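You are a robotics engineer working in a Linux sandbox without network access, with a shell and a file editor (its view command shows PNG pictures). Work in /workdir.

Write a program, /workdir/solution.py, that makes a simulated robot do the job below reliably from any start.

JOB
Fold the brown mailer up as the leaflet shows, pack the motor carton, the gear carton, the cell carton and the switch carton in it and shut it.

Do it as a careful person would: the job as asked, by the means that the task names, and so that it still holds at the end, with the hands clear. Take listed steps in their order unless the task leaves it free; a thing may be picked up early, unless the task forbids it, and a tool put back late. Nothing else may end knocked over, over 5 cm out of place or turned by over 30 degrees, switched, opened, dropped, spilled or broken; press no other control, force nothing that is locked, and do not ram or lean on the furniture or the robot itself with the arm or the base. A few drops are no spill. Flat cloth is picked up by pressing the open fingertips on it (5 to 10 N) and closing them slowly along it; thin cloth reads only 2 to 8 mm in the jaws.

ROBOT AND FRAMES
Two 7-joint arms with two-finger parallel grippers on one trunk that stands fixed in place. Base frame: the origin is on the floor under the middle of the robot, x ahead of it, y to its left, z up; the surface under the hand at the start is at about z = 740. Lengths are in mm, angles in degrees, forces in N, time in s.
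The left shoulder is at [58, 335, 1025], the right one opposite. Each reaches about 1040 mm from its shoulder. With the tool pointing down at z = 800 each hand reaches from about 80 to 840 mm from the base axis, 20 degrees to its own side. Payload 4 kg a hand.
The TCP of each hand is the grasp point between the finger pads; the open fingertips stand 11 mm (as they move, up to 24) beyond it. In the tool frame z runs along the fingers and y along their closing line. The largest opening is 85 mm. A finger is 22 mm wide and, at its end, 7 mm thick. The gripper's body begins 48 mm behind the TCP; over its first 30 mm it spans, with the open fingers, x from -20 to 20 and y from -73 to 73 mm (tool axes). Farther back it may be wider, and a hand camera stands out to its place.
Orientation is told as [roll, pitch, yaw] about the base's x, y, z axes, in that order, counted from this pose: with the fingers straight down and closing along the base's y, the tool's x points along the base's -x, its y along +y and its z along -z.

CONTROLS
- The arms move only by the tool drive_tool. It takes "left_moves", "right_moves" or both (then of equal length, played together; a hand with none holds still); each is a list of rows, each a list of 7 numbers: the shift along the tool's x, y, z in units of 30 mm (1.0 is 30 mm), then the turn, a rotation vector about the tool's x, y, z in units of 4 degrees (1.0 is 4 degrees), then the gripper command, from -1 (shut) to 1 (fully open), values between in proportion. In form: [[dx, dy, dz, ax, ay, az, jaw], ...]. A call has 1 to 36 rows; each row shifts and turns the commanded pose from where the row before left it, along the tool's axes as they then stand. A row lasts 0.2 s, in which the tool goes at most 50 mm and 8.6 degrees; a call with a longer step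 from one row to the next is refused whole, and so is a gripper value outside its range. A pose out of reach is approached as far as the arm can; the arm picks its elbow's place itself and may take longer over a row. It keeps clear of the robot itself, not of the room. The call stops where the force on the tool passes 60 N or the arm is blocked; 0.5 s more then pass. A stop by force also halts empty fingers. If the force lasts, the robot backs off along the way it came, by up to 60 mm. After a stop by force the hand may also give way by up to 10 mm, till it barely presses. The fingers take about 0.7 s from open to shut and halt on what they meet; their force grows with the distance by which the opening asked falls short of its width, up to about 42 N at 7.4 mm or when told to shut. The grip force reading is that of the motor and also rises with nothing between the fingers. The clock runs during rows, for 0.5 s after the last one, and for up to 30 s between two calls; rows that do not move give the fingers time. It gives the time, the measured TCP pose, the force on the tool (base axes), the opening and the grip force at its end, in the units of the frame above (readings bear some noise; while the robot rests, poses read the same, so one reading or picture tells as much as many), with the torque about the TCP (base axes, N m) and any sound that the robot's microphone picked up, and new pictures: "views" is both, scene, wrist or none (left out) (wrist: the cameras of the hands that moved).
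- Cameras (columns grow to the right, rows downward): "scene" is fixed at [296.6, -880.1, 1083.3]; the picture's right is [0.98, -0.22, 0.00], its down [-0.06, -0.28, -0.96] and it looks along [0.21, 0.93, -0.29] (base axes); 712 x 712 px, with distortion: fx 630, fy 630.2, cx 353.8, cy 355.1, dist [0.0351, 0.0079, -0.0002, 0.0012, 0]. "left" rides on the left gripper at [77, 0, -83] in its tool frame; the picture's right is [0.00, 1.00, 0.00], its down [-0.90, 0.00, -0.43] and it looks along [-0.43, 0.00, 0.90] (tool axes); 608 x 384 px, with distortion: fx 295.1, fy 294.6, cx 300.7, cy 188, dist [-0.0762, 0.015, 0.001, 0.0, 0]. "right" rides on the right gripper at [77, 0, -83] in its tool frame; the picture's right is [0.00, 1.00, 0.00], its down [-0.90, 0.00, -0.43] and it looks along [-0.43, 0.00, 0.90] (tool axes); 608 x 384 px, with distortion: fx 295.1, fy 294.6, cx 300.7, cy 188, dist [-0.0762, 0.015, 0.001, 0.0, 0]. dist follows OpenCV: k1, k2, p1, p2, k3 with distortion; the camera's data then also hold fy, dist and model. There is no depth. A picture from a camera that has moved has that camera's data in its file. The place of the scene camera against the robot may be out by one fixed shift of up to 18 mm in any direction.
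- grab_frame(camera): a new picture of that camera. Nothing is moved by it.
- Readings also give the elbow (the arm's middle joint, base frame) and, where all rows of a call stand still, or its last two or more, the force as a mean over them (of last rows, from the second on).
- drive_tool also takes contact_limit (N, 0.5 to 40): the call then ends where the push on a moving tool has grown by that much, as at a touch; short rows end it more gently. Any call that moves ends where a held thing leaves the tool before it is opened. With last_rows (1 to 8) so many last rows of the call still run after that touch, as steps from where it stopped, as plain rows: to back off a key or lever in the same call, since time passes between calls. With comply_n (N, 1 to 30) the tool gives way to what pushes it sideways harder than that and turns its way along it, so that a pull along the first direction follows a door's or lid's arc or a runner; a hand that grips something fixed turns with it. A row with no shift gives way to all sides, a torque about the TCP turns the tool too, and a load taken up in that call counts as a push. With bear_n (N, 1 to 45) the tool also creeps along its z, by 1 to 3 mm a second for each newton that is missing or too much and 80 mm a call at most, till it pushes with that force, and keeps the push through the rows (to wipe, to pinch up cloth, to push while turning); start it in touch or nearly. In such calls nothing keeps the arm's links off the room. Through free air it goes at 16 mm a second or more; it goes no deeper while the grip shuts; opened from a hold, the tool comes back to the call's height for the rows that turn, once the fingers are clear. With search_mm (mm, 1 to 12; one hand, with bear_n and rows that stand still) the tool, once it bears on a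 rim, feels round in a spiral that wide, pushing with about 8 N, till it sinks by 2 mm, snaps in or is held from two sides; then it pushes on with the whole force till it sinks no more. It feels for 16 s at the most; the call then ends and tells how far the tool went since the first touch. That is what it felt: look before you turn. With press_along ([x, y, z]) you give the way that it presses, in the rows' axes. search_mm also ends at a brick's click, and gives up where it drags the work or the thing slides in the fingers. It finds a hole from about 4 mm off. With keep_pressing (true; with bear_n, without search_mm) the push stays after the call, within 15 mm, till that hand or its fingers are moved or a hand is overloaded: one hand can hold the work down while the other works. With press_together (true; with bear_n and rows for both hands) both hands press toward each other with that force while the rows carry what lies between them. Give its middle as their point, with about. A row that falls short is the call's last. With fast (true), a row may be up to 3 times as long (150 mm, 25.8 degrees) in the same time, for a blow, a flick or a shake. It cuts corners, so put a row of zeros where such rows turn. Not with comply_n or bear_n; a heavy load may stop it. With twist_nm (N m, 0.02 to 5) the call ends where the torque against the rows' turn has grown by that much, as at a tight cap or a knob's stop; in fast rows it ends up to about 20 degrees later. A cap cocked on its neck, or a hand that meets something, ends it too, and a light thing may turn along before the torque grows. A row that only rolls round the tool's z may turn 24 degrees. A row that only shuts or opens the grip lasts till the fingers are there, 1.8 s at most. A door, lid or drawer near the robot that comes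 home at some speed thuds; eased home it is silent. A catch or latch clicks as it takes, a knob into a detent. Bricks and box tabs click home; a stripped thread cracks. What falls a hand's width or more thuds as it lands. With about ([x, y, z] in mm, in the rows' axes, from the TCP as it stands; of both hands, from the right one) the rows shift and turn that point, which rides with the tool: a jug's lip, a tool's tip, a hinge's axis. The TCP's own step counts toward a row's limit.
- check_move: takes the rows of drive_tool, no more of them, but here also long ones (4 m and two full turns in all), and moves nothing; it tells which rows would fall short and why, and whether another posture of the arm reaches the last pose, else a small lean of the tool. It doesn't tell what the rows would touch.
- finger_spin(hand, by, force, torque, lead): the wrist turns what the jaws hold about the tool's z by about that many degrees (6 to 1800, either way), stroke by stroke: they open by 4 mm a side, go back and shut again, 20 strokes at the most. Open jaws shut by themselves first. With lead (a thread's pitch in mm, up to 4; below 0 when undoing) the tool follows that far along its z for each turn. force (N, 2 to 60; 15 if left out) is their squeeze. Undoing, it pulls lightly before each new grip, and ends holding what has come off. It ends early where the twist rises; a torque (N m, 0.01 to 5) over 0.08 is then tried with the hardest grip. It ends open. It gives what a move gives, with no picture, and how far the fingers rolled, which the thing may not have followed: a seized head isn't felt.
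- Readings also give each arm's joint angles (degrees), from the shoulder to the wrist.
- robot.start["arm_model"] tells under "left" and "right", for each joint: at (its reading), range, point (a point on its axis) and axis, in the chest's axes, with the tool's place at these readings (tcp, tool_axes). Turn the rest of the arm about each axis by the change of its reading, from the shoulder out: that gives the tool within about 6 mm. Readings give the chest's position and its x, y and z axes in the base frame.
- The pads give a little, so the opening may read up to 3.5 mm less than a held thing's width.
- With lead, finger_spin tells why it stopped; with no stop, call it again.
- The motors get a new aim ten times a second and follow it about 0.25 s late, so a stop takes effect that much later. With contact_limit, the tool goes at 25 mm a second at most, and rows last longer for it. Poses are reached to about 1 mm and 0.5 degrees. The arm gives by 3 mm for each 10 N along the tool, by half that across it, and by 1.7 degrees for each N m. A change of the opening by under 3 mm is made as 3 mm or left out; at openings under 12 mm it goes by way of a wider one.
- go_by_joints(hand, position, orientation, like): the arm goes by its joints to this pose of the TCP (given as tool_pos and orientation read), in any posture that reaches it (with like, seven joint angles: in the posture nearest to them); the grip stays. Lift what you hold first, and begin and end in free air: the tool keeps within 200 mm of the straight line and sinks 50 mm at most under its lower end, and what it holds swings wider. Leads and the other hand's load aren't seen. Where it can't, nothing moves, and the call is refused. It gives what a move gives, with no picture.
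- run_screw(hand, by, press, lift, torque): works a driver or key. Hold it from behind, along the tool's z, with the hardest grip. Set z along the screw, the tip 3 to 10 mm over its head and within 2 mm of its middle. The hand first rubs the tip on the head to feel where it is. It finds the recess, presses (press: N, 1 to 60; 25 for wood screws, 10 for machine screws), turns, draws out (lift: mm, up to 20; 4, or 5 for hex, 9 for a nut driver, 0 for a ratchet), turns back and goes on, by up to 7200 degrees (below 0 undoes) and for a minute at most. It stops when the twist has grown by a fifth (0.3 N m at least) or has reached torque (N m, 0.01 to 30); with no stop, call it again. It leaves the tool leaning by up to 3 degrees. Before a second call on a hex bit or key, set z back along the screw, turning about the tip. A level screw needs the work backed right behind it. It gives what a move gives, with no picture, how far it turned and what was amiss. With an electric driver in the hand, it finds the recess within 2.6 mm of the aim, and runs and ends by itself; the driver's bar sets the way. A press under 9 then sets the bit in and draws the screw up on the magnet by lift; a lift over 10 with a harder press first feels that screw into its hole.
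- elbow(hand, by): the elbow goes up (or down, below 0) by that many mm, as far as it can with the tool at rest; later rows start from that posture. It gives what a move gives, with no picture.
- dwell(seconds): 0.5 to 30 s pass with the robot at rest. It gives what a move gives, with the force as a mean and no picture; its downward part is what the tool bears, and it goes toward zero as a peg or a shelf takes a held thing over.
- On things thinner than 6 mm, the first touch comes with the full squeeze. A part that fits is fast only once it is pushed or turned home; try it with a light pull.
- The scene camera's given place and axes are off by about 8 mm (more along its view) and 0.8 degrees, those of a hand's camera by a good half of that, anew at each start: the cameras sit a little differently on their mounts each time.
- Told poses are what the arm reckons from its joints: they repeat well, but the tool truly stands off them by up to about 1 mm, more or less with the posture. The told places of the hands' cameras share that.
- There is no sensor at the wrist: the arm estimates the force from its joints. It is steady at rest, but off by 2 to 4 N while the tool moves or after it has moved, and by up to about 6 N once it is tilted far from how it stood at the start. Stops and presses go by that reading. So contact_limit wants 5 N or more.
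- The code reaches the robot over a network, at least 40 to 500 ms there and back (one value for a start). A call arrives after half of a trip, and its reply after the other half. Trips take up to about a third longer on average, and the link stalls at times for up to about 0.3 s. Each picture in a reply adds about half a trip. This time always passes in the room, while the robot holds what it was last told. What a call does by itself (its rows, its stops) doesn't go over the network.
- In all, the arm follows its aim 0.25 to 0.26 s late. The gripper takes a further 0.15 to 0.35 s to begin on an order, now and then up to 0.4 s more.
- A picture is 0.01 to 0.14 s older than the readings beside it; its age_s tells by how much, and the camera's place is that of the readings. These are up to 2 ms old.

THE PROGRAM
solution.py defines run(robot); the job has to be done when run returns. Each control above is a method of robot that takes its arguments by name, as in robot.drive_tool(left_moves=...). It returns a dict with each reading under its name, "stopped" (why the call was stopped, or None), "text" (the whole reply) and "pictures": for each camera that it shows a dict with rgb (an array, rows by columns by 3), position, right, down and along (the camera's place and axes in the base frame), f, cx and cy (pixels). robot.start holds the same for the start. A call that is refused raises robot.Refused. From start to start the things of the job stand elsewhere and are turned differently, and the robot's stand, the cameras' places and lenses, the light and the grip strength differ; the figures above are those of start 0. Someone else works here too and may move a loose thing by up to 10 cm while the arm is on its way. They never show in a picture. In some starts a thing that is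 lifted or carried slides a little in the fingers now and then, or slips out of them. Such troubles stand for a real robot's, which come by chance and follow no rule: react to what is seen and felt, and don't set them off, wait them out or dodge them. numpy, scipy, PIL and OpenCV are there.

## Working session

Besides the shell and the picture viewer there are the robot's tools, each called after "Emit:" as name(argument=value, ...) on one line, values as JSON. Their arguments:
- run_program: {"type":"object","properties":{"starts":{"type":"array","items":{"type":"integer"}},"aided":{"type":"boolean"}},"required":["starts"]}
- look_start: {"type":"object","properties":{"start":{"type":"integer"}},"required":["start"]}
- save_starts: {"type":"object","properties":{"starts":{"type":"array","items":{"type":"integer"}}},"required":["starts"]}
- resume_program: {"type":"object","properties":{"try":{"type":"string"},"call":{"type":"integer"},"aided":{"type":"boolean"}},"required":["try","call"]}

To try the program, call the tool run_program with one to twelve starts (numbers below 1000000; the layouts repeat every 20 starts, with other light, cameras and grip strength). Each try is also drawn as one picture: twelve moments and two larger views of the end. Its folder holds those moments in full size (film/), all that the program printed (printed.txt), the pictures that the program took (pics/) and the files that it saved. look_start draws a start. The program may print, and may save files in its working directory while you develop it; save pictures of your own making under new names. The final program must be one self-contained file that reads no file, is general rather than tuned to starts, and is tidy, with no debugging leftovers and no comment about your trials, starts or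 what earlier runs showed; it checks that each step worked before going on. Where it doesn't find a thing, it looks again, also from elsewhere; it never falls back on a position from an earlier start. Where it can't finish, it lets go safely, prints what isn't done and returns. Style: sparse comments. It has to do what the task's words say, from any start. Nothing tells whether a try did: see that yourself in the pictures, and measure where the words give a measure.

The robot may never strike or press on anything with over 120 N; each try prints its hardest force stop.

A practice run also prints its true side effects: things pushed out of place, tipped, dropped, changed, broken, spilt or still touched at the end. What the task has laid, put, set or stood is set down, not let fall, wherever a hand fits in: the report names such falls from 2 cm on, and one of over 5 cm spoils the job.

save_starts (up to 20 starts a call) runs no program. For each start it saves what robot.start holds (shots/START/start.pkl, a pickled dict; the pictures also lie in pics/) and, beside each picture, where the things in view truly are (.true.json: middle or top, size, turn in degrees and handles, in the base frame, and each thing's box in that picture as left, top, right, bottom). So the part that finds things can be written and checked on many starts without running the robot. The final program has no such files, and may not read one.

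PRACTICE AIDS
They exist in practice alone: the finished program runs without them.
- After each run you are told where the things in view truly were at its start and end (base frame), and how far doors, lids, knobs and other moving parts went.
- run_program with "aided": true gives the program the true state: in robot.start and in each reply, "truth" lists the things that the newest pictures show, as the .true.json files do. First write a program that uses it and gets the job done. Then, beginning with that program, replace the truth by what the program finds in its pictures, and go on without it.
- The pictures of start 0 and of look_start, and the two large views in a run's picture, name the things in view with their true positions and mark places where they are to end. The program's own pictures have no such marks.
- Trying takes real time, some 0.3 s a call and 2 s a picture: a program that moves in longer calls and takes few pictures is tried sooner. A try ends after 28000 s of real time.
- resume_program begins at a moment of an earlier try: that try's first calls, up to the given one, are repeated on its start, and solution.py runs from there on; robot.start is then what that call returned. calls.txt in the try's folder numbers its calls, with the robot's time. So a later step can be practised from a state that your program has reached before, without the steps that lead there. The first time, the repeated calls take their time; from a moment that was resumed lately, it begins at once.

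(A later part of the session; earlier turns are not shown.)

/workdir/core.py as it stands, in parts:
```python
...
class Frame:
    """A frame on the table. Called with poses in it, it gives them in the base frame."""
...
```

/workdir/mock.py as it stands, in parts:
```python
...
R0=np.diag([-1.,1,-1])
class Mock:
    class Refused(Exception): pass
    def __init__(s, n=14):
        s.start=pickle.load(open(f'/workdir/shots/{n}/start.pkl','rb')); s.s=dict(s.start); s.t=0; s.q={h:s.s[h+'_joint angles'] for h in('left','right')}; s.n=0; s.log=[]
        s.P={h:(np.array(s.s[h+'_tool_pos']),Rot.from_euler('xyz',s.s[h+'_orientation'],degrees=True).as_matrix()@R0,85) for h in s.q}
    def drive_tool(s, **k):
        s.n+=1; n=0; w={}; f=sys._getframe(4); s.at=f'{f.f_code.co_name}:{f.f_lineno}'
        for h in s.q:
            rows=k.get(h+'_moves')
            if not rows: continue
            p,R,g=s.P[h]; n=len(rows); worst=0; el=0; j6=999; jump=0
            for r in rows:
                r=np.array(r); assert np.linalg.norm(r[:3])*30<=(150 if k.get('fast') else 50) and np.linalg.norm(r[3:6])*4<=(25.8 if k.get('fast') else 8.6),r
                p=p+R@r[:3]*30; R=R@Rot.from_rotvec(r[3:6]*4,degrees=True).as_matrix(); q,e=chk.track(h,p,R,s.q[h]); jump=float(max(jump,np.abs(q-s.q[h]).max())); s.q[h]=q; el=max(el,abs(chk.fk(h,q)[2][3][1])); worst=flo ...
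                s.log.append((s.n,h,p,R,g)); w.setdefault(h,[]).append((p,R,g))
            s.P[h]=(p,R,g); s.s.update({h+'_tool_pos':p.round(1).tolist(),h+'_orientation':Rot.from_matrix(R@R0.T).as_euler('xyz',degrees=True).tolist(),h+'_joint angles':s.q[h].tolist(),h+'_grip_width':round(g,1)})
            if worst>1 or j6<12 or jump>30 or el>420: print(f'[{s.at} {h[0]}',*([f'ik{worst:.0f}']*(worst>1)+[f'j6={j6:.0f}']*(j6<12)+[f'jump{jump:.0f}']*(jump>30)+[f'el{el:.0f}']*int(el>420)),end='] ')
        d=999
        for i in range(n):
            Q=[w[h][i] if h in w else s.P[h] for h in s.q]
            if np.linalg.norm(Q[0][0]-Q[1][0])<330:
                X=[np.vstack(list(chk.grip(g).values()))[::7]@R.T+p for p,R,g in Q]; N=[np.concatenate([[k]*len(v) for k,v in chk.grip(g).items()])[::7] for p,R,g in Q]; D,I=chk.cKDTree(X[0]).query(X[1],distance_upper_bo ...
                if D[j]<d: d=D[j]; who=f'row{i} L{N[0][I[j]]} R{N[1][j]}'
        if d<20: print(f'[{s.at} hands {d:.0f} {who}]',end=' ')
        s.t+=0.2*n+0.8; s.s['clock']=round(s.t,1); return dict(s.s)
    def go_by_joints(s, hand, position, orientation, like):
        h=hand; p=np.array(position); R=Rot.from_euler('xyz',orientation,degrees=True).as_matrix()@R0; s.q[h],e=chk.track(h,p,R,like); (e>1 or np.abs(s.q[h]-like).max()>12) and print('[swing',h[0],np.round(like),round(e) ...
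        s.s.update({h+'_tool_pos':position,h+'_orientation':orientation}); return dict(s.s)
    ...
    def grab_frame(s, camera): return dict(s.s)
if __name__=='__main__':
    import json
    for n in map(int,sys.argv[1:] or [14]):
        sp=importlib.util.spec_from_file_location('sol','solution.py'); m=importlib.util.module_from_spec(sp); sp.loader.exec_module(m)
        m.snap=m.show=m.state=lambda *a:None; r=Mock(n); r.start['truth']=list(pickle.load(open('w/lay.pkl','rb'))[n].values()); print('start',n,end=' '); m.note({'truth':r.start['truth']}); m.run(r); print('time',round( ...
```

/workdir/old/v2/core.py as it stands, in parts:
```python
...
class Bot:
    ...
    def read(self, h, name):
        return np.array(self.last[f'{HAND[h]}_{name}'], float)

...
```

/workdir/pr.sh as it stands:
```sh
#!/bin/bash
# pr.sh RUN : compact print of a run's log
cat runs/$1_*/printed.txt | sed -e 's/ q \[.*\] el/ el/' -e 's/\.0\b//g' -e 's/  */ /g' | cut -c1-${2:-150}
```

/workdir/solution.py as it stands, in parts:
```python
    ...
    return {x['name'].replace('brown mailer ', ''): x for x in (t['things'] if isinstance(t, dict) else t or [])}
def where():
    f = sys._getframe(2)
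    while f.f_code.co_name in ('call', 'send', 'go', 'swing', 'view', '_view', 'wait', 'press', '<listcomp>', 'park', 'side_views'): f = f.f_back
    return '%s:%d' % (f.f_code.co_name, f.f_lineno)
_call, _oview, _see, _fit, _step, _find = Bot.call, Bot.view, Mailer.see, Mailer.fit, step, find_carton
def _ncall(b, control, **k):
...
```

```bash
cd /workdir && python3 - <<'EOF'
s=open('mock.py').read()
s=s.replace("s.s=dict(s.start);","s.s=dict(s.start,stopped=None,text='');")
s=s.replace("f=sys._getframe(4); s.at=f'{f.f_code.co_name}:{f.f_lineno}'","s.at=where()")
s=s.replace("class Mock:","""def where():
    f=sys._getframe(2)
    while f.f_code.co_name in('call','send','go','swing','press','park'): f=f.f_back
    return f'{f.f_code.co_name}:{f.f_lineno}'
class Mock:""")
s=s.replace("and print('[swing',h[0],","and print('[swing',where(),h[0],")
s=s[:s.index("if __name__")]+'''if __name__=='__main__':
    src=''.join(open(f).read() for f in('core.py','vis.py','st.py'))
    for n in map(int,sys.argv[1:] or [14]):
        g={}; exec(compile(src,'solution.py','exec'),g); L=pickle.load(open('w/lay.pkl','rb'))[n]; Frame=g['Frame']; M=g['Mailer']
        g['Bot'].view=lambda b,h:None; g['Bot'].check_grip=lambda *a:None; M.see=lambda m,v:True; M.search=lambda *a:None
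        def fit(m,v,calibrate=False): m.F=Frame(*L['brown mailer']['centre'][:2],L['brown mailer']['yaw']); return 1
        M.fit=fit; g['find_carton']=lambda v,k,*a,**kw:(Frame(*L[k+' carton']['centre'][:2],L[k+' carton']['yaw'],744),1)
        r=Mock(n); print('start',n,end=' '); g['run'](r); print('time',round(r.t))
'''
open('mock.py','w').write(s)
EOF
time python3 mock.py 14 8 7 9 10 2>&1 | cut -c1-1800
```

```text
start 14 [crease_walls:630 l ik8] [leave_front:573 r j6=1] [hold_front:566 r j6=11] [hold_front:567 r j6=0] [crease_side:684 r j6=1 el456] [crease_side:686 r j6=2 el430] [leave_front:573 r j6=1 el422] [crease_side:688 r el447] [leave_front:573 l el463] [square:707 hands 14 row1 Lwrist Rcam] [square:708 hands 15 row0 Lwrist Rcam] [square:708 hands 2 row5 Lcam Rcam] [square:710 hands 3 row0 Lcam Rcam] [swing square:712 l [  -5.   56.  -90.  121.   92.   80. -118.] 0] [roll:735 l ik9] [roll:737 l ik3] [leave_side:698 r el474] [pack:798 r j6=3] [pack:804 r j6=11] [pack:819 r el437] [pack:798 r el442] [pack:804 r el447] [pack:819 r el537] [swing crease_tuck:841 r [ -5.  63.  36.  88. -84. 124. -25.] 0] [crease_tuck:842 r el483] [crease_tuck:845 r el592] [crease_tuck:847 r el590] [leave_front:573 l el476] [swing wings_in:882 r [  6.  60.  45.  54. -66. 121.  13.] 0] [wings_in:886 r el456] [wings_in:888 r el465] [wings_in:889 r el478] [tuck_in:911 hands 18 row0 Llink Rlink] time 568
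start 8 [lift_front:595 r el453] [lift_front:601 r el476] [lift_front:604 r el493] [lift_front:605 r el491] [lift_front:607 r el522] [lift_front:608 r el523] [crease_walls:624 r el622] [crease_walls:630 l ik5] [crease_walls:631 r el482] [crease_walls:635 r el477] [leave_front:573 r el534] [hold_front:567 r j6=1] [crease_side:684 r j6=0 el438] [crease_side:686 r j6=1] [leave_front:573 r j6=2 el433] [crease_side:684 l el427] [crease_side:688 r el435] [leave_front:573 l el477] [square:707 hands 14 row1 Lwrist Rcam] [square:708 hands 15 row0 Lwrist Rcam] [square:708 hands 2 row5 Lcam Rcam] [square:710 l el427] [square:710 hands 3 row0 Lcam Rcam] [roll:735 l ik1] [leave_side:698 r el455] [pack:785 l j6=-6] [pack:792 l j6=-8] [pack:793 l j6=-20] [pack:795 l j6=-20] [pack:798 l j6=-13] [pack:798 r j6=5] [pack:819 r el427] [pack:804 r el425] [pack:819 r el519] [pack:793 l j6=11] [pack:795 l j6=11] [swing crease_tuck:841 r [ -5.  62.  32.  89. -83. 121. -25.] 0] [crease_tuck:842 r el469] [crease_tuck:845 r el576] [crease_tuck:847 r el579] [leave_front:573 l el482] [wings_in:886 r el441] [wings_in:888 r el451] [wings_in:889 r el466] [tuck_in:911 hands 18 row0 Llink Rlink] time 575
start 7 [lift_front:601 r j6=2] [lift_front:602 r j6=-5] [lift_front:602 r j6=-5] [lift_front:610 r j6=1] [leave_front:573 l j6=9] [hold_front:567 r j6=5] [crease_side:684 r j6=-3] [crease_side:686 r j6=-0] [leave_front:573 r j6=7 el448] [leave_front:573 l el460] [square:707 hands 14 row1 Lwrist Rcam] [square:708 hands 15 row0 Lwrist Rcam] [square:708 hands 2 row5 Lcam Rcam] [square:710 l el439] [square:710 hands 3 row0 Lcam Rcam] [pack:785 l j6=-10 jump42] [pack:792 l j6=-12] [pack:793 l j6=-25] [pack:795 l j6=-25] [pack:798 l j6=-17] [pack:819 r el493] [crease_tuck:842 r el441] [crease_tuck:845 r el543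] [crease_tuck:847 r el555] [leave_front:573 l el458] [wings_in:888 r el430] [wings_in:889 r el446] [tuck_in:911 hands 18 row0 Llink Rlink] time 574
start 9 [crease_side:688 l el441] [leave_front:573 r el468] [hold_front:566 l j6=11] [hold_front:567 l j6=1] [crease_side:684 l j6=1 el446] [crease_side:686 l j6=2 el421] [leave_front:573 l j6=1 el428] [hold_front:566 l j6=11] [hold_front:567 l j6=1] [square:707 hands 14 row1 Lwrist Rcam] [square:708 hands 15 row0 Lwrist Rcam] [square:708 hands 2 row5 Lcam Rcam] [square:710 l el424] [square:710 hands 3 row0 Lcam Rcam] [roll:735 r ik4] [leave_side:698 l el459] [swing lock_second:755 r [  -5.   61.  -93.  122.   96.   85. -119.] 0] [pack:798 l j6=4] [pack:819 l el434] [pack:785 r j6=9] [pack:792 r j6=7] [pack:793 r j6=-15 jump32] [pack:795 r j6=-15] [pack:798 r j6=-5] [pack:798 l j6=3] [pack:804 l j6=10] [crease_tuck:845 r el423] [crease_tuck:847 r el476] [wings_in:886 l el447] [wings_in:888 l el457] [wings_in:889 l el471] [swing tuck_in:902 r [  -5.   52.  -87.   91.   57.   69. -174.] 0] [tuck_in:911 hands 18 row0 Llink Rlink] time 573
start 10 [lift_front:608 r j6=4] [crease_walls:624 r j6=10] [crease_walls:630 l ik9] [leave_front:573 r j6=1] [hold_front:566 r j6=11] [hold_front:567 r j6=0] [crease_side:684 r j6=2 el458] [crease_side:686 r j6=2 el432] [leave_front:573 r j6=1 el421] [crease_side:688 r el448] [leave_front:573 l el462] [square:707 hands 14 row1 Lwrist Rcam] [square:708 hands 15 row0 Lwrist Rcam] [square:708 hands 2 row5 Lcam Rcam] [square:710 hands 3 row0 Lcam Rcam] [swing square:712 l [  -5.   57.  -91.  121.   93.   80. -117.] 0] [roll:735 l ik9] [roll:737 l ik3] [leave_side:698 r el475] [swing pack:783 l [  6.  77. -68.  10.  60. 117. -18.] 7] [pack:785 l ik7] [pack:785 l ik2] [pack:798 r j6=5] [pack:819 r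 el447] [pack:798 r el435] [pack:804 r el442] [pack:819 r el535] [swing crease_tuck:841 r [ -5.  64.  36.  88. -84. 125. -25.] 0] [crease_tuck:842 r el484] [crease_tuck:845 r el593] [crease_tuck:847 r el591] [leave_front:573 l el473] [swing wings_in:882 r [  6.  60.  46.  54. -67. 121.  13.] 0] [wings_in:886 r el457] [wings_in:888 r el466] [wings_in:889 r el480] [tuck_in:911 hands 18 row0 Llink Rlink] time 574
real	0m40.794s
user	0m40.677s
sys	0m0.152s
```

Emit:
run_program(starts=[34,27,29], aided=true)

```text
start 34: the program ran to its end; ended at 83 s after 34 calls; force stops 0; side effects: none; picture: runs/032_start34/film.png
truly, at the start (base frame, mm): brown mailer middle [558.0, -33.0, 741.0], turned -95.0 degrees; motor carton middle [634.0, 253.0, 755.0], turned -105.0 degrees; brown mailer inside top [562.0, -33.0, 743.0], turned -95.0 degrees; gear carton middle [632.0, -413.0, 754.0], turned -84.0 degrees; cell carton middle [544.0, -423.0, 753.0], turned -88.0 degrees; switch carton middle [720.0, 237.0, 753.0], turned -101.0 degrees; brown mailer left inner wall middle [573.0, 148.0, 741.0], turned to 0.0 degrees (shut 90.0, open 0.0); brown mailer left wall top middle [571.0, 116.0, 741.0], turned to 0.0 degrees (shut 90.0, open 0.0); brown mailer left front ear middle [483.0, 84.0, 741.0], turned to -0.0 degrees (shut 90.0, open 0.0); brown mailer left outer wall middle [568.0, 84.0, 741.0], turned to -0.0 degrees (shut 90.0, open 0.0); brown mailer right inner wall middle [543.0, -214.0, 741.0], turned to 0.0 degrees (shut 90.0, open 0.0); brown mailer right wall top middle [545.0, -182.0, 741.0], turned to 0.0 degrees (shut 90.0, open 0.0); brown mailer left back ear middle [651.0, 70.0, 741.0], turned to 0.0 degrees (shut 90.0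, open 0.0); brown mailer right front ear middle [465.0, -135.0, 741.0], turned to -0.0 degrees (shut 90.0, open 0.0); brown mailer right outer wall middle [548.0, -150.0, 741.0], turned to -0.0 degrees (shut 90.0, open 0.0); white kit tray middle [677.0, 245.0, 745.0], turned -101.0 degrees
truly, at the end (base frame, mm): brown mailer middle [489.0, -123.0, 775.0], turned -119.0 degrees; motor carton middle [634.0, 253.0, 755.0], turned -105.0 degrees; brown mailer inside top [492.0, -125.0, 774.0], turned -119.0 degrees; gear carton middle [632.0, -413.0, 754.0], turned -84.0 degrees; cell carton middle [544.0, -423.0, 753.0], turned -88.0 degrees; switch carton middle [720.0, 237.0, 753.0], turned -101.0 degrees; brown mailer front wall middle [434.0, -93.0, 832.0], turned to 17.1 degrees (shut 90.0, open 0.0); brown mailer right front ear middle [381.0, -190.0, 831.0], turned to -0.0 degrees (shut 90.0, open 0.0); brown mailer left front ear middle [487.0, 3.0, 831.0], turned to -0.0 degrees (shut 90.0, open 0.0); brown mailer left outer wall middle [546.0, -21.0, 776.0], turned to 0.8 degrees (shut 90.0, open 0.0); brown mailer left wall top middle [561.0, 8.0, 776.0], turned to -0.0 degrees (shut 90.0, open 0.0); brown mailer left inner wall middle [577.0, 35.0, 776.0], turned to -0.0 degrees (shut 90.0, open 0.0); brown mailer left back ear middle [606.0, -62.0, 742.0], turned to 0.5 degrees (shut 90.0, open 0.0); brown mailer right outer wall middle [432.0, -226.0, 776.0], turned to 0.2 degrees (shut 90.0, open 0.0); brown mailer right wall top middle [416.0, -255.0, 776.0], turned to -0.0 degrees (shut 90.0, open 0.0); brown mailer right inner wall middle [401.0, -283.0, 776.0], turned to -0.0 degrees (shut 90.0, open 0.0)
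truly, parts that move: brown mailer left inner wall turns from 90 (shut) to 0 (open) degrees: 0 at the start, 0 to 0 on the way, -0 at the end; brown mailer left wall top turns from 90 (shut) to 0 (open) degrees: 0 at the start, 0 to 0 on the way, -0 at the end; brown mailer left front ear turns from 90 (shut) to 0 (open) degrees: -0 at the start, -0 to -0 on the way, -0 at the end; brown mailer left outer wall turns from 90 (shut) to 0 (open) degrees: -0 at the start, -0 to 1.4 on the way, 0.8 at the end; brown mailer right inner wall turns from 90 (shut) to 0 (open) degrees: 0 at the start, 0 to 0 on the way, -0 at the end; brown mailer right wall top turns from 90 (shut) to 0 (open) degrees: 0 at the start, 0 to 0 on the way, -0 at the end; brown mailer left back ear turns from 90 (shut) to 0 (open) degrees: 0 at the start, 0 to 0.5 on the way, 0.5 at the end; brown mailer right front ear turns from 90 (shut) to 0 (open) degrees: -0 at the start, -0 to -0 on the way, -0 at the end
  v003 557 -33 -94.5 ag 0.90 err [-1.  -0.3] 0.5 tilt 0 
  home -89.0 [-2.3 -2.9 -8.  -0.7  0.1  0.1] [-7.1 -3.3  1.3 -0.5  0.7 -0.4]
#1 crease_walls call 16 t 36.0
  v007 558 -33 -94.5 ag 0.73 err [-0.1  0.1] 0.5 tilt 0 
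raising the front and back walls: a hand fell short of its way
Not done: a hand fell short of its way
end t 83.0 calls 34 clicks 0

start 27: the program ran to its end; ended at 80 s after 37 calls; force stops 0; side effects: none; picture: runs/032_start27/film.png
truly, at the start (base frame, mm): brown mailer middle [430.0, 14.0, 741.0], turned -162.0 degrees; motor carton middle [403.0, 254.0, 755.0], turned 5.0 degrees; brown mailer inside top [431.0, 10.0, 743.0], turned -162.0 degrees; gear carton middle [391.0, -332.0, 754.0], turned 22.0 degrees; cell carton middle [423.0, -413.0, 753.0], turned 17.0 degrees; switch carton middle [389.0, 341.0, 753.0], turned 9.0 degrees; brown mailer tuck flap middle [509.0, -223.0, 741.0], turned to -0.0 degrees (shut 90.0, open 0.0); brown mailer left front ear middle [508.0, 128.0, 741.0], turned to -0.0 degrees (shut 90.0, open 0.0); white kit tray middle [407.0, -372.0, 745.0], turned 22.0 degrees; brown mailer lid middle [483.0, -147.0, 741.0], turned to -0.0 degrees (shut 90.0, open 0.0); brown mailer left outer wall middle [542.0, 51.0, 741.0], turned to -0.0 degrees (shut 90.0, open 0.0); brown mailer left wall top middle [572.0, 61.0, 741.0], turned to 0.0 degrees (shut 90.0, open 0.0); brown mailer left inner wall middle [602.0, 71.0, 741.0], turned to 0.0 degrees (shut 90.0, open 0.0); brown mailer right lid wing middle [390.0, -179.0, 741.0], turned to 0.0 degrees (shut 90.0, open 0.0); brown mailer front wall middle [403.0, 95.0, 741.0], turned to 0.0 degrees (shut 90.0, open 0.0); brown mailer left lid wing middle [577.0, -117.0, 741.0], turned to 0.0 degrees (shut 90.0, open 0.0)
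truly, at the end (base frame, mm): brown mailer middle [446.0, -33.0, 770.0], turned -165.0 degrees; motor carton middle [403.0, 254.0, 755.0], turned 5.0 degrees; brown mailer inside top [447.0, -37.0, 769.0], turned -165.0 degrees; gear carton middle [389.0, -333.0, 754.0], turned 23.0 degrees; cell carton middle [422.0, -414.0, 753.0], turned 18.0 degrees; switch carton middle [389.0, 341.0, 753.0], turned 9.0 degrees; white kit tray middle [405.0, -374.0, 745.0], turned 23.0 degrees; white kit tray middle [396.0, 297.0, 745.0], turned 9.0 degrees; brown mailer left front ear middle [534.0, 65.0, 813.0], turned to -0.0 degrees (shut 90.0, open 0.0); brown mailer tuck flap middle [507.0, -267.0, 742.0], turned to -0.0 degrees (shut 90.0, open 0.0); brown mailer front wall middle [427.0, 38.0, 813.0], turned to 1.2 degrees (shut 90.0, open 0.0); brown mailer right lid wing middle [392.0, -215.0, 742.0], turned to 0.5 degrees (shut 90.0, open 0.0); brown mailer lid middle [487.0, -190.0, 742.0], turned to 0.2 degrees (shut 90.0, open 0.0); brown mailer left lid wing middle [582.0, -166.0, 742.0], turned to 0.2 degrees (shut 90.0, open 0.0); red lead middle [604.0, 450.0, 743.0]; brown mailer right front ear middle [321.0, 9.0, 813.0], turned to 0.0 degrees (shut 90.0, open 0.0)
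truly, parts that move: brown mailer tuck flap turns from 90 (shut) to 0 (open) degrees: -0 at the start, -0 to -0 on the way, -0 at the end; brown mailer left front ear turns from 90 (shut) to 0 (open) degrees: -0 at the start, -0 to -0 on the way, -0 at the end; brown mailer lid turns from 90 (shut) to 0 (open) degrees: -0 at the start, -0 to 0.5 on the way, 0.2 at the end; brown mailer left outer wall turns from 90 (shut) to 0 (open) degrees: -0 at the start, -0 to 4.1 on the way, 0.7 at the end; brown mailer left wall top turns from 90 (shut) to 0 (open) degrees: 0 at the start, 0 to 0 on the way, -0 at the end; brown mailer left inner wall turns from 90 (shut) to 0 (open) degrees: 0 at the start, 0 to 0 on the way, -0 at the end; brown mailer right lid wing turns from 90 (shut) to 0 (open) degrees: 0 at the start, 0 to 0.5 on the way, 0.5 at the end; brown mailer front wall turns from 90 (shut) to 0 (open) degrees: 0 at the start, 0 to 8.3 on the way, 1.2 at the end
  v003 428 15 -161.8 ag 0.81 err [-1.6  0.9] 0.2 tilt 0 
  home -40.0 [ 6.3  5.  -1.2  0.7 -0.5 -0.7] [-1.6 -0.4  4.9  0.1 -0.   0.1]
#1 crease_walls call 16 t 32.5
  v007 429 14 -161.9 ag 0.70 err [-0.6  0.3] 0.1 tilt 0 
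raising the front and back walls: the front wall is not in the left hand
  v009 391 -66 -55.0 ag 0.04 err [-54.9 -33.1] 110.0 tilt 30 fw=25/1 bw=0
   (truth used)
Not done: raising the front and back walls
end t 79.9 calls 37 clicks 0

start 29: the program ran to its end; ended at 73 s after 34 calls; force stops 0; side effects: none; picture: runs/032_start29/film.png
truly, at the start (base frame, mm): brown mailer middle [423.0, 130.0, 741.0], turned -59.0 degrees; motor carton middle [327.0, 412.0, 755.0], turned 23.0 degrees; brown mailer inside top [427.0, 132.0, 743.0], turned -59.0 degrees; gear carton middle [441.0, -254.0, 754.0], turned -15.0 degrees; cell carton middle [418.0, -339.0, 753.0], turned -20.0 degrees; switch carton middle [287.0, 490.0, 753.0], turned 27.0 degrees; brown mailer left back ear middle [438.0, 268.0, 741.0], turned to 0.0 degrees (shut 90.0, open 0.0); brown mailer left lid wing middle [518.0, 303.0, 741.0], turned to 0.0 degrees (shut 90.0, open 0.0); brown mailer left outer wall middle [363.0, 231.0, 741.0], turned to -0.0 degrees (shut 90.0, open 0.0); brown mailer left wall top middle [346.0, 259.0, 741.0], turned to 0.0 degrees (shut 90.0, open 0.0); brown mailer right front ear middle [408.0, -7.0, 741.0], turned to -0.0 degrees (shut 90.0, open 0.0); brown mailer back wall middle [497.0, 175.0, 741.0], turned to -0.0 degrees (shut 90.0, open 0.0); brown mailer left inner wall middle [329.0, 286.0, 741.0], turned to 0.0 degrees (shut 90.0, open 0.0); brown mailer lid middle [568.0, 218.0, 741.0], turned to -0.0 degrees (shut 90.0, open 0.0); brown mailer front wall middle [351.0, 86.0, 741.0], turned to 0.0 degrees (shut 90.0, open 0.0); brown mailer right outer wall middle [484.0, 30.0, 741.0], turned to -0.0 degrees (shut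 90.0, open 0.0)
truly, at the end (base frame, mm): brown mailer middle [436.0, 143.0, 768.0], turned -55.0 degrees; motor carton middle [327.0, 412.0, 755.0], turned 23.0 degrees; brown mailer inside top [439.0, 146.0, 767.0], turned -55.0 degrees; gear carton middle [441.0, -254.0, 754.0], turned -15.0 degrees; cell carton middle [418.0, -339.0, 753.0], turned -20.0 degrees; white kit tray middle [430.0, -297.0, 745.0], turned -16.0 degrees; brown mailer left lid wing middle [513.0, 318.0, 742.0], turned to 0.6 degrees (shut 90.0, open 0.0); brown mailer left inner wall middle [332.0, 292.0, 769.0], turned to -0.0 degrees (shut 90.0, open 0.0); brown mailer left wall top middle [350.0, 266.0, 769.0], turned to -0.0 degrees (shut 90.0, open 0.0); brown mailer left back ear middle [436.0, 278.0, 742.0], turned to 0.4 degrees (shut 90.0, open 0.0); brown mailer left outer wall middle [368.0, 239.0, 768.0], turned to 1.2 degrees (shut 90.0, open 0.0); brown mailer right front ear middle [438.0, 10.0, 807.0], turned to -0.0 degrees (shut 90.0, open 0.0); brown mailer left front ear middle [311.0, 190.0, 807.0], turned to 0.0 degrees (shut 90.0, open 0.0); white kit tray middle [307.0, 451.0, 745.0], turned 27.0 degrees; brown mailer lid middle [569.0, 237.0, 742.0], turned to 0.3 degrees (shut 90.0, open 0.0); brown mailer tuck flap middle [635.0, 283.0, 742.0], turned to -0.0 degrees (shut 90.0, open 0.0)
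truly, parts that move: brown mailer left back ear turns from 90 (shut) to 0 (open) degrees: 0 at the start, 0 to 0.4 on the way, 0.4 at the end; brown mailer left lid wing turns from 90 (shut) to 0 (open) degrees: 0 at the start, 0 to 0.6 on the way, 0.6 at the end; brown mailer left outer wall turns from 90 (shut) to 0 (open) degrees: -0 at the start, -0 to 3.5 on the way, 1.2 at the end; brown mailer left wall top turns from 90 (shut) to 0 (open) degrees: 0 at the start, 0 to 0 on the way, -0 at the end; brown mailer right front ear turns from 90 (shut) to 0 (open) degrees: -0 at the start, -0 to -0 on the way, -0 at the end; brown mailer back wall turns from 90 (shut) to 0 (open) degrees: -0 at the start, -0.1 to 75 on the way, 27 at the end; brown mailer left inner wall turns from 90 (shut) to 0 (open) degrees: 0 at the start, 0 to 0 on the way, -0 at the end; brown mailer lid turns from 90 (shut) to 0 (open) degrees: -0 at the start, -0 to 0.6 on the way, 0.3 at the end
  v003 424 130 -58.4 ag 0.87 err [ 0.8 -0.4] 0.6 tilt 0 
  home 79.0 [-1.3 -0.6 -1.7 -0.4 -0.6 -0.4] [-2.6  2.9  1.3  0.3  0.  -0.3]
#1 crease_walls call 16 t 29.9
  v007 424 129 -58.3 ag 0.71 err [ 1.  -1.3] 0.7 tilt 0 
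raising the front and back walls: the front wall is not in the right hand
  v009 424 129 -58.3 ag 0.55 err [-12.  -14.3] -3.3 tilt 27 fw=25/1 bw=0
   (truth used)
Not done: raising the front and back walls
end t 73.0 calls 34 clicks 0
```

```bash
cd /workdir && cat > lg.py <<'EOF'
import sys,pickle,glob,numpy as np
# lg.py RUNDIR from to [q]
L=pickle.load(open(glob.glob(f'runs/{sys.argv[1]}*/log.pkl')[0],'rb')); a,b=map(int,sys.argv[2:4]); f=lambda v:' '.join('%.0f'%x for x in v); last={}
for n,at,t,why,H in L:
    if a<=n<=b:
        s=f'{n} {at} t{t:.0f}'
        for h,(p,c,F,w,q,el) in H.items():
            if h in last and np.allclose(last[h],np.r_[c,w],atol=.4) and np.linalg.norm(F)<5: continue
            s+=f" |{'R' if h>0 else 'L'} {f(p)}"+(f' e[{f(p-c)}]' if 'go_by' not in at and 2<np.linalg.norm(p-c)<70 else '')+(f' F[{f(F)}]' if np.linalg.norm(F)>3 else '')+f' w{w:.1f}'+(f' q[{f(q)}] el{el[1]:.0f}' if len(sys.argv)>4 else '')
        print(s,(why or '')[:60])
    last={h:np.r_[v[1],v[3]] for h,v in H.items()}
EOF
python3 lg.py 032_start34 17 34 q; python3 lg.py 032_start27 19 27; python3 lg.py 032_start29 19 27
```

```text
17 lift_front:595 t41 |R 462 -58 893 w60.4 q[38 30 2 97 3 49 48] el-205 |L 664 57 922 w0.0 q[13 56 -7 44 -15 81 -9] el259 
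18 lift_front:596 t41 
19 lift_front:596 t41 
20 lift_front:601 t45 |R 463 -56 793 w60.4 q[38 40 3 102 2 34 48] el-166 |L 661 -2 812 w0.0 q[18 64 -7 47 -16 69 -10] el222 
21 lift_front:602 t47 |L 661 -2 772 w0.0 q[17 67 -7 48 -16 65 -8] el220 
22 lift_front:602 t49 |L 661 -2 766 e[7 -0 -6] F[2 1 18] w0.0 q[17 66 -7 51 -16 61 -7] el222 
23 lift_front:604 t52 |R 472 -56 761 e[-6 3 1] F[-10 -0 4] w62.4 q[37 44 2 100 2 32 49] el-158 |L 661 -2 765 F[-1 3 25] w0.0 q[17 66 -7 51 -16 61 -7] el222 
24 lift_front:605 t55 |R 604 -67 926 e[-2 2 3] F[-3 -2 6] w61.1 q[28 42 2 66 1 67 59] el-201 |L 662 -2 765 F[0 3 25] w0.0 q[17 66 -7 51 -16 61 -7] el222 
25 lift_front:607 t57 |R 478 -84 891 w85.1 q[50 25 14 112 20 28 31] el-195 |L 662 -2 765 F[0 2 25] w0.0 q[17 66 -7 51 -16 61 -7] el222 
26 lift_front:608 t60 |R 500 -85 847 e[4 1 -0] F[7 -1 2] w2.6 q[49 32 15 112 21 20 30] el-165 |L 662 -2 765 F[1 3 25] w0.0 q[17 66 -7 51 -16 61 -7] el222 
27 lift_front:610 t65 |L 470 218 1046 e[0 -3 -14] w0.0 q[0 19 -22 85 7 78 68] el336 
28 crease_walls:624 t68 |R 333 -77 847 F[-0 -1 4] w2.6 q[80 29 25 120 19 35 -18] el-128 
29 crease_walls:627 t71 |L 551 -44 903 e[-3 -1 -18] w0.0 q[27 70 -11 20 -9 109 4] el156 
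30 crease_walls:628 t73 |L 514 -92 767 e[-7 0 -4] F[-6 8 25] w0.0 q[30 74 -11 35 -9 88 4] el130 
31 crease_walls:628 t74 |L 514 -92 767 e[-7 0 -4] F[-6 8 26] w0.0 q[30 74 -11 35 -9 88 4] el130 
32 crease_walls:629 t76 |R 422 -140 900 F[-6 0 2] w3.3 q[26 25 4 104 -7 54 37] el-255 |L 515 -93 767 F[-4 6 25] w0.0 q[30 74 -11 36 -9 88 4] el130 
33 crease_walls:630 t80 |R 424 -141 900 F[-3 -1 0] w2.6 q[27 25 4 104 -7 54 36] el-255 |L 578 -26 896 e[-14 -18 -45] w0.0 q[26 76 -10 6 -9 116 4] el157 
34 withdraw:922 t83 |R 425 -141 917 e[-3 2 -33] w22.8 q[27 24 4 102 -7 57 36] el-259 |L 579 -26 896 e[-20 -7 -45] w20.1 q[26 77 -10 2 -9 118 4] el154 
19 lift_front:596 t38 
20 lift_front:601 t41 |R 424 -93 812 w0.0 |L 431 114 792 w60.0 
21 lift_front:602 t42 |R 424 -92 772 w0.0 
22 lift_front:602 t44 |R 424 -90 766 e[2 -3 -6] F[-3 -9 24] w0.0 
23 lift_front:604 t46 |R 424 -90 766 F[-3 -9 24] w0.0 |L 434 105 761 e[-1 6 1] F[-4 9 9] w62.3 
24 lift_front:605 t49 |R 425 -90 766 F[-2 -8 24] w0.0 |L 476 -23 928 e[1 1 5] F[-1 5 11] w61.5 
25 lift_front:607 t51 |R 425 -90 766 F[-3 -9 25] w0.0 |L 461 104 892 w85.3 
26 lift_front:608 t53 |R 426 -94 766 e[1 -4 0] F[-4 -16 27] w0.0 |L 475 109 856 e[9 21 8] F[3 38 25] w2.0 
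27 lift_front:610 t54 |R 423 -87 821 w0.0 |L 467 87 848 w0.0 stopped in row 3 (left hand): the held thing left the tool; 
19 lift_front:596 t35 
20 lift_front:601 t37 |R 361 51 792 e[-1 -2 -1] w60.1 |L 488 214 810 w0.0 
21 lift_front:602 t38 |L 489 215 771 w0.0 
22 lift_front:602 t40 |L 488 214 766 e[5 4 -6] F[0 4 24] w0.0 
23 lift_front:604 t42 |R 369 57 761 e[-5 -3 1] F[-7 -4 8] w61.6 |L 488 214 766 F[-0 4 24] w0.0 
24 lift_front:605 t45 |R 483 126 927 e[-1 -2 3] F[-2 -2 7] w60.7 |L 489 214 766 F[-0 3 26] w0.0 
25 lift_front:607 t47 |R 391 39 891 w84.7 |L 489 214 766 F[0 4 24] w0.0 
26 lift_front:608 t50 |R 398 34 848 e[-7 -14 0] F[-16 -22 15] w0.9 |L 493 218 766 e[4 4 0] F[6 8 22] w0.0 
27 withdraw:922 t57 |R 390 38 894 e[7 12 -1] w20.9 |L 477 228 799 e[-8 -6 -14] w20.0 
```

View /workdir/runs/032_start29/film.png

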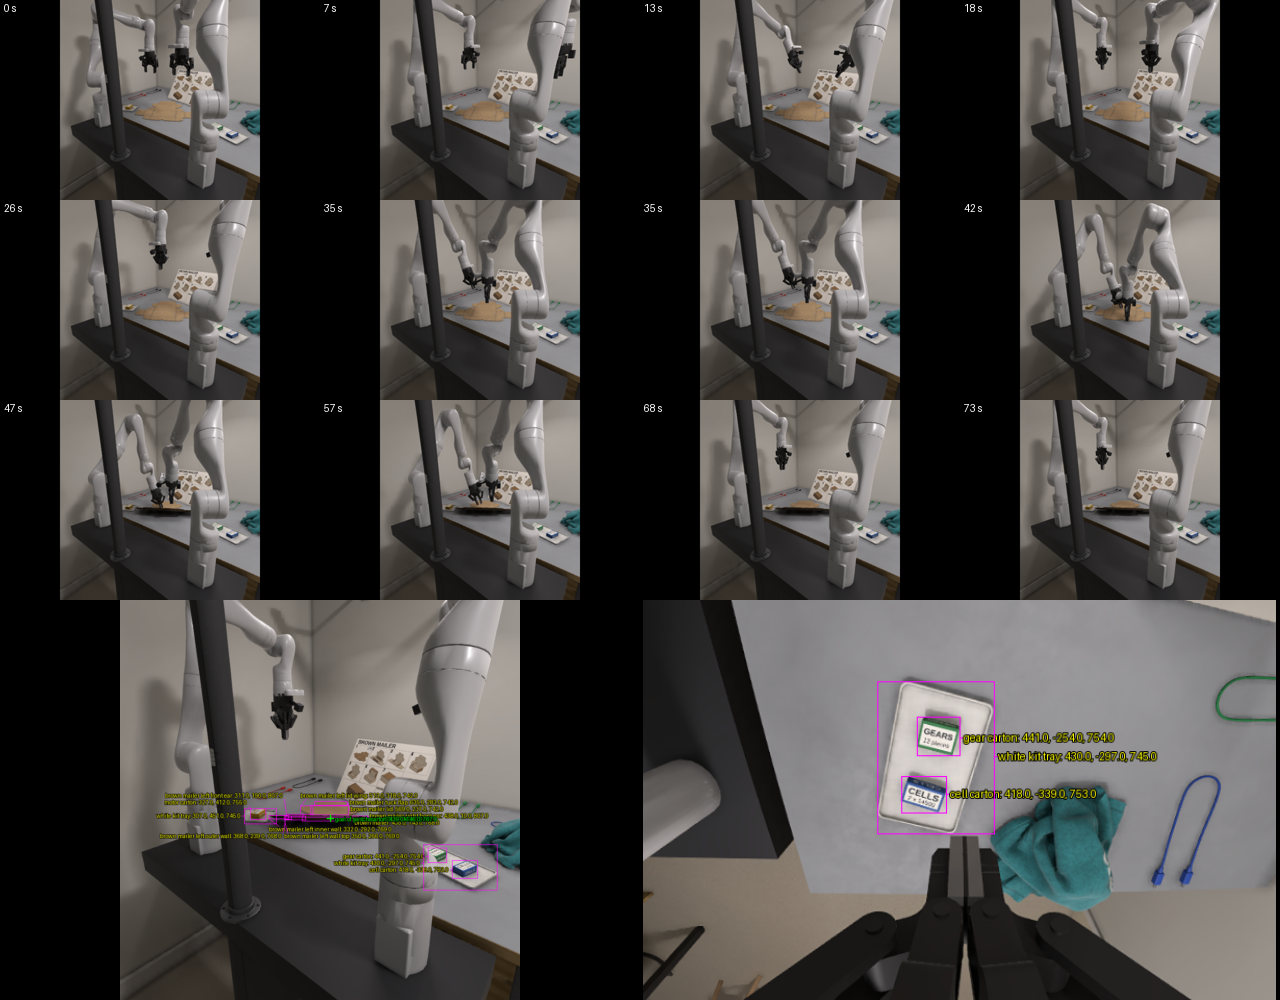

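```bash
cd /workdir && ls runs/032_start27/film runs/032_start29/film | head -30; cat runs/032_start27/calls.txt | sed -n 22,28p; ./pr.sh 017 2>/dev/null | head -5; for r in 017_start10 017_start14 018_start10 019_start14; do echo $r; grep -E "pinch|lifted|a[0-9] " runs/$r/printed.txt | sed -e 's/ q \[.*\] el/ el/' -e 's/  */ /g' | cut -c1-140| head -8; done
```

```text
runs/032_start27/film:
00_0s.png
01_8s.png
02_14s.png
03_20s.png
04_29s.png
05_38s.png
06_49s.png
07_59s.png
08_64s.png
09_70s.png
10_75s.png
11_80s.png

runs/032_start29/film:
00_0s.png
01_7s.png
02_13s.png
03_18s.png
04_26s.png
05_35s.png
06_35s.png
07_42s.png
08_47s.png
09_57s.png
10_68s.png
11_73s.png
22 44.0 s drive_tool
23 46.3 s drive_tool
24 49.1 s drive_tool
25 50.8 s drive_tool
26 52.7 s drive_tool
27 54.0 s drive_tool
28 59.0 s drive_tool
 [491, -98, 741] -72 0 
 l t 23.8 at [572.1 -32.6 765.9] err [0. 0. 0.] F [-5.8 3.4 17.9] w 0 q [ 22 54 -9 82 -18 35 -30]
table r t 25.4 at [ 411. -158.4 761.6] err [-1.2 -1.1 0.8] F [-2.3 -0.7 5.2] w 59.6 q [ 15 38 -16 122 33 20 50]
lifted r t 28.5 at [ 546.9 -112.6 923.1] err [-1.9 0.3 -0.3] F [-2.2 -1.6 0.4] w 59.2 q [ 7 37 -29 84 21 60 68]
 a1 [493, -98, 742] -72 0 
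017_start10
lifted r t 28.5 at [ 546.9 -112.6 923.1] err [-1.9 0.3 -0.3] F [-2.2 -1.6 0.4] w 59.2 q [ 7 37 -29 84 21 60 68]
 a1 [493.0, -98.0, 742.0] -72.0 0 
 a2 [493.0, -98.0, 742.0] -72.0 0 
pinch r t 33.6 at [ 457. -170.1 851.2] err [-0.2 -0.1 -0.6] F [-0.7 -0.2 0.3] w 0.0 q [ 2 26 -27 126 54 18 33]
 a3 [493.0, -98.0, 742.0] -72.0 0 
 a4 [493.0, -98.0, 742.0] -72.0 0 
 a5 [494.0, -99.0, 741.0] -72.0 0 
 a6 [494.0, -99.0, 741.0] -72.0 0 
017_start14
lifted r t 18.4 at [604.2 -68.7 926.2] err [-1.2 0.6 2.8] F [-2.9 -2.3 6.4] w 59.8 q [ 15 45 -24 65 21 70 46]
 a1 [603.0, -38.0, 796.0] -95.0 75 bw=75 fw=7
 a2 [569.0, -35.0, 770.0] -95.0 29 bw=29
pinch r t 24.2 at [504.2 -85.3 849.9] err [ 5.4 0.7 -1.9] F [ 7.4 2.1 -4.1] w 3.1 q [ 31 32 -8 109 39 29 15]
 a3 [573.0, -36.0, 774.0] -94.0 34 bw=34 fw=34
 a4 [428.0, -24.0, 774.0] -120.0 34 bw=34 fw=35
 a5 [516.0, -76.0, 781.0] -119.0 169 bw=140 fw=-38 l=30 rbe=-5
 a6 [516.0, -76.0, 781.0] -119.0 169 bw=140 fw=-38 l=29 rbe=-5
018_start10
019_start14
lifted r t 19.6 at [604.7 -68.9 926.8] err [-0.7 0.4 3.4] F [-2.3 0.1 7.7] w 59.8 q [ 15 45 -24 65 21 70 46]
pinch r t 23.5 at [499.2 -84.1 847.9] err [4.2 1.6 0.1] F [7.1 3.1 0.1] w 3.1 q [ 34 32 -6 111 43 27 10]
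 a6 [511.0, -73.0, 781.0] -120.0 159 bw=140 fw=-37 l=19 rbe=-4 row=-2
 a7 [492.0, -44.0, 742.0] -90.0 0 bw=68 fw=90 l=6
```

View /workdir/runs/032_start27/film.png

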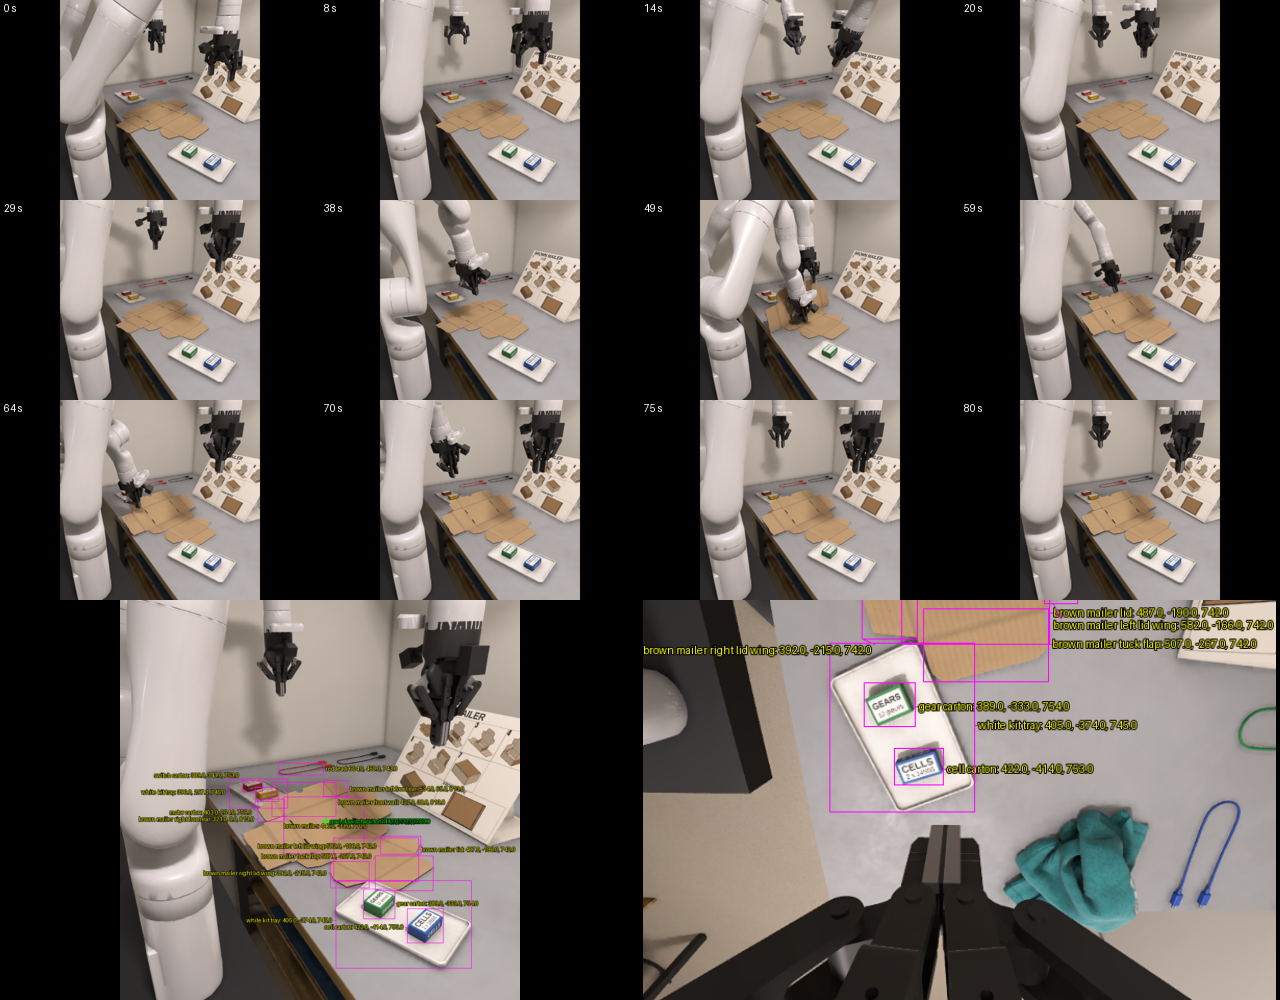

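```bash
cd /workdir && python3 - <<'EOF'
import pickle,numpy as np,json,glob
L=pickle.load(open('w/lay.pkl','rb'))
for n in range(20):
    l=L[n]; C={k:l[k+' carton'] for k in('switch','motor','gear','cell')}; out=[]
    for a,b,s in(('motor','switch',1),('gear','cell',-1)):
        p,q=np.array(C[a]['centre'][:2]),np.array(C[b]['centre'][:2]); c=(p+q)/2; d=(q-p)/np.linalg.norm(q-p); e=np.array([-d[1],d[0]])
        P=np.array([c+d*i+e*j for i in np.linspace(-100,100,21) for j in np.linspace(-60,60,13)]); P=P[(P[:,0]>420)&(P[:,0]<560)]
        Q=np.array([p,q]); Q=Q[(Q[:,0]>400)&(Q[:,0]<580)]
        out+=[(s*(s*P[:,1]).min()).round() if len(P) else None,(s*(s*Q[:,1]).min()).round() if len(Q) else None]
    mid=(min(C['motor']['centre'][1],C['switch']['centre'][1])+max(C['gear']['centre'][1],C['cell']['centre'][1]))/2
    print(n,'mid',mid,'M',l['brown mailer']['centre'][:2],l['brown mailer']['yaw'],'left tray/carton',out[:2],'right',out[2:])
EOF
```

```text
0 mid 3.0 M [524.0, -4.0] -126.0 left tray/carton [np.float64(292.0), None] right [np.float64(-289.0), np.float64(-351.0)]
1 mid 32.5 M [527.0, -27.0] -115.0 left tray/carton [np.float64(327.0), np.float64(388.0)] right [np.float64(-247.0), np.float64(-320.0)]
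2 mid 32.5 M [507.0, 44.0] -103.0 left tray/carton [np.float64(291.0), np.float64(366.0)] right [np.float64(-228.0), np.float64(-301.0)]
3 mid -27.0 M [568.0, -26.0] -25.0 left tray/carton [np.float64(245.0), np.float64(311.0)] right [np.float64(-283.0), np.float64(-365.0)]
4 mid 65.5 M [422.0, 76.0] -144.0 left tray/carton [np.float64(366.0), np.float64(429.0)] right [np.float64(-300.0), None]
5 mid -77.0 M [549.0, 6.0] -104.0 left tray/carton [np.float64(181.0), np.float64(258.0)] right [np.float64(-351.0), np.float64(-412.0)]
6 mid 96.5 M [524.0, 138.0] -69.0 left tray/carton [np.float64(323.0), np.float64(405.0)] right [np.float64(-140.0), np.float64(-212.0)]
7 mid -38.5 M [430.0, 14.0] -162.0 left tray/carton [np.float64(200.0), np.float64(254.0)] right [np.float64(-257.0), np.float64(-413.0)]
8 mid -72.0 M [525.0, -145.0] 19.0 left tray/carton [np.float64(186.0), np.float64(258.0)] right [np.float64(-345.0), np.float64(-402.0)]
9 mid 79.0 M [423.0, 130.0] -59.0 left tray/carton [None, None] right [np.float64(-192.0), np.float64(-254.0)]
10 mid -89.5 M [491.0, -98.0] -72.0 left tray/carton [None, None] right [np.float64(-317.0), np.float64(-385.0)]
11 mid -30.0 M [434.0, 18.0] -114.0 left tray/carton [np.float64(265.0), np.float64(342.0)] right [np.float64(-311.0), np.float64(-375.0)]
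12 mid 49.5 M [503.0, 5.0] -49.0 left tray/carton [np.float64(279.0), np.float64(358.0)] right [np.float64(-178.0), np.float64(-259.0)]
13 mid 3.5 M [342.0, 44.0] -61.0 left tray/carton [np.float64(290.0), None] right [np.float64(-276.0), np.float64(-422.0)]
14 mid -88.0 M [558.0, -33.0] -95.0 left tray/carton [None, None] right [np.float64(-362.0), np.float64(-423.0)]
15 mid 119.0 M [491.0, 114.0] -72.0 left tray/carton [np.float64(396.0), np.float64(456.0)] right [np.float64(-138.0), np.float64(-218.0)]
16 mid 45.0 M [476.0, 5.0] -77.0 left tray/carton [np.float64(309.0), np.float64(368.0)] right [np.float64(-196.0), np.float64(-278.0)]
17 mid 48.5 M [387.0, 61.0] -74.0 left tray/carton [np.float64(301.0), np.float64(379.0)] right [np.float64(-236.0), None]
18 mid -57.5 M [530.0, -79.0] -109.0 left tray/carton [np.float64(185.0), np.float64(249.0)] right [np.float64(-290.0), None]
19 mid -61.0 M [356.0, -63.0] -68.0 left tray/carton [np.float64(247.0), None] right [np.float64(-320.0), None]
```

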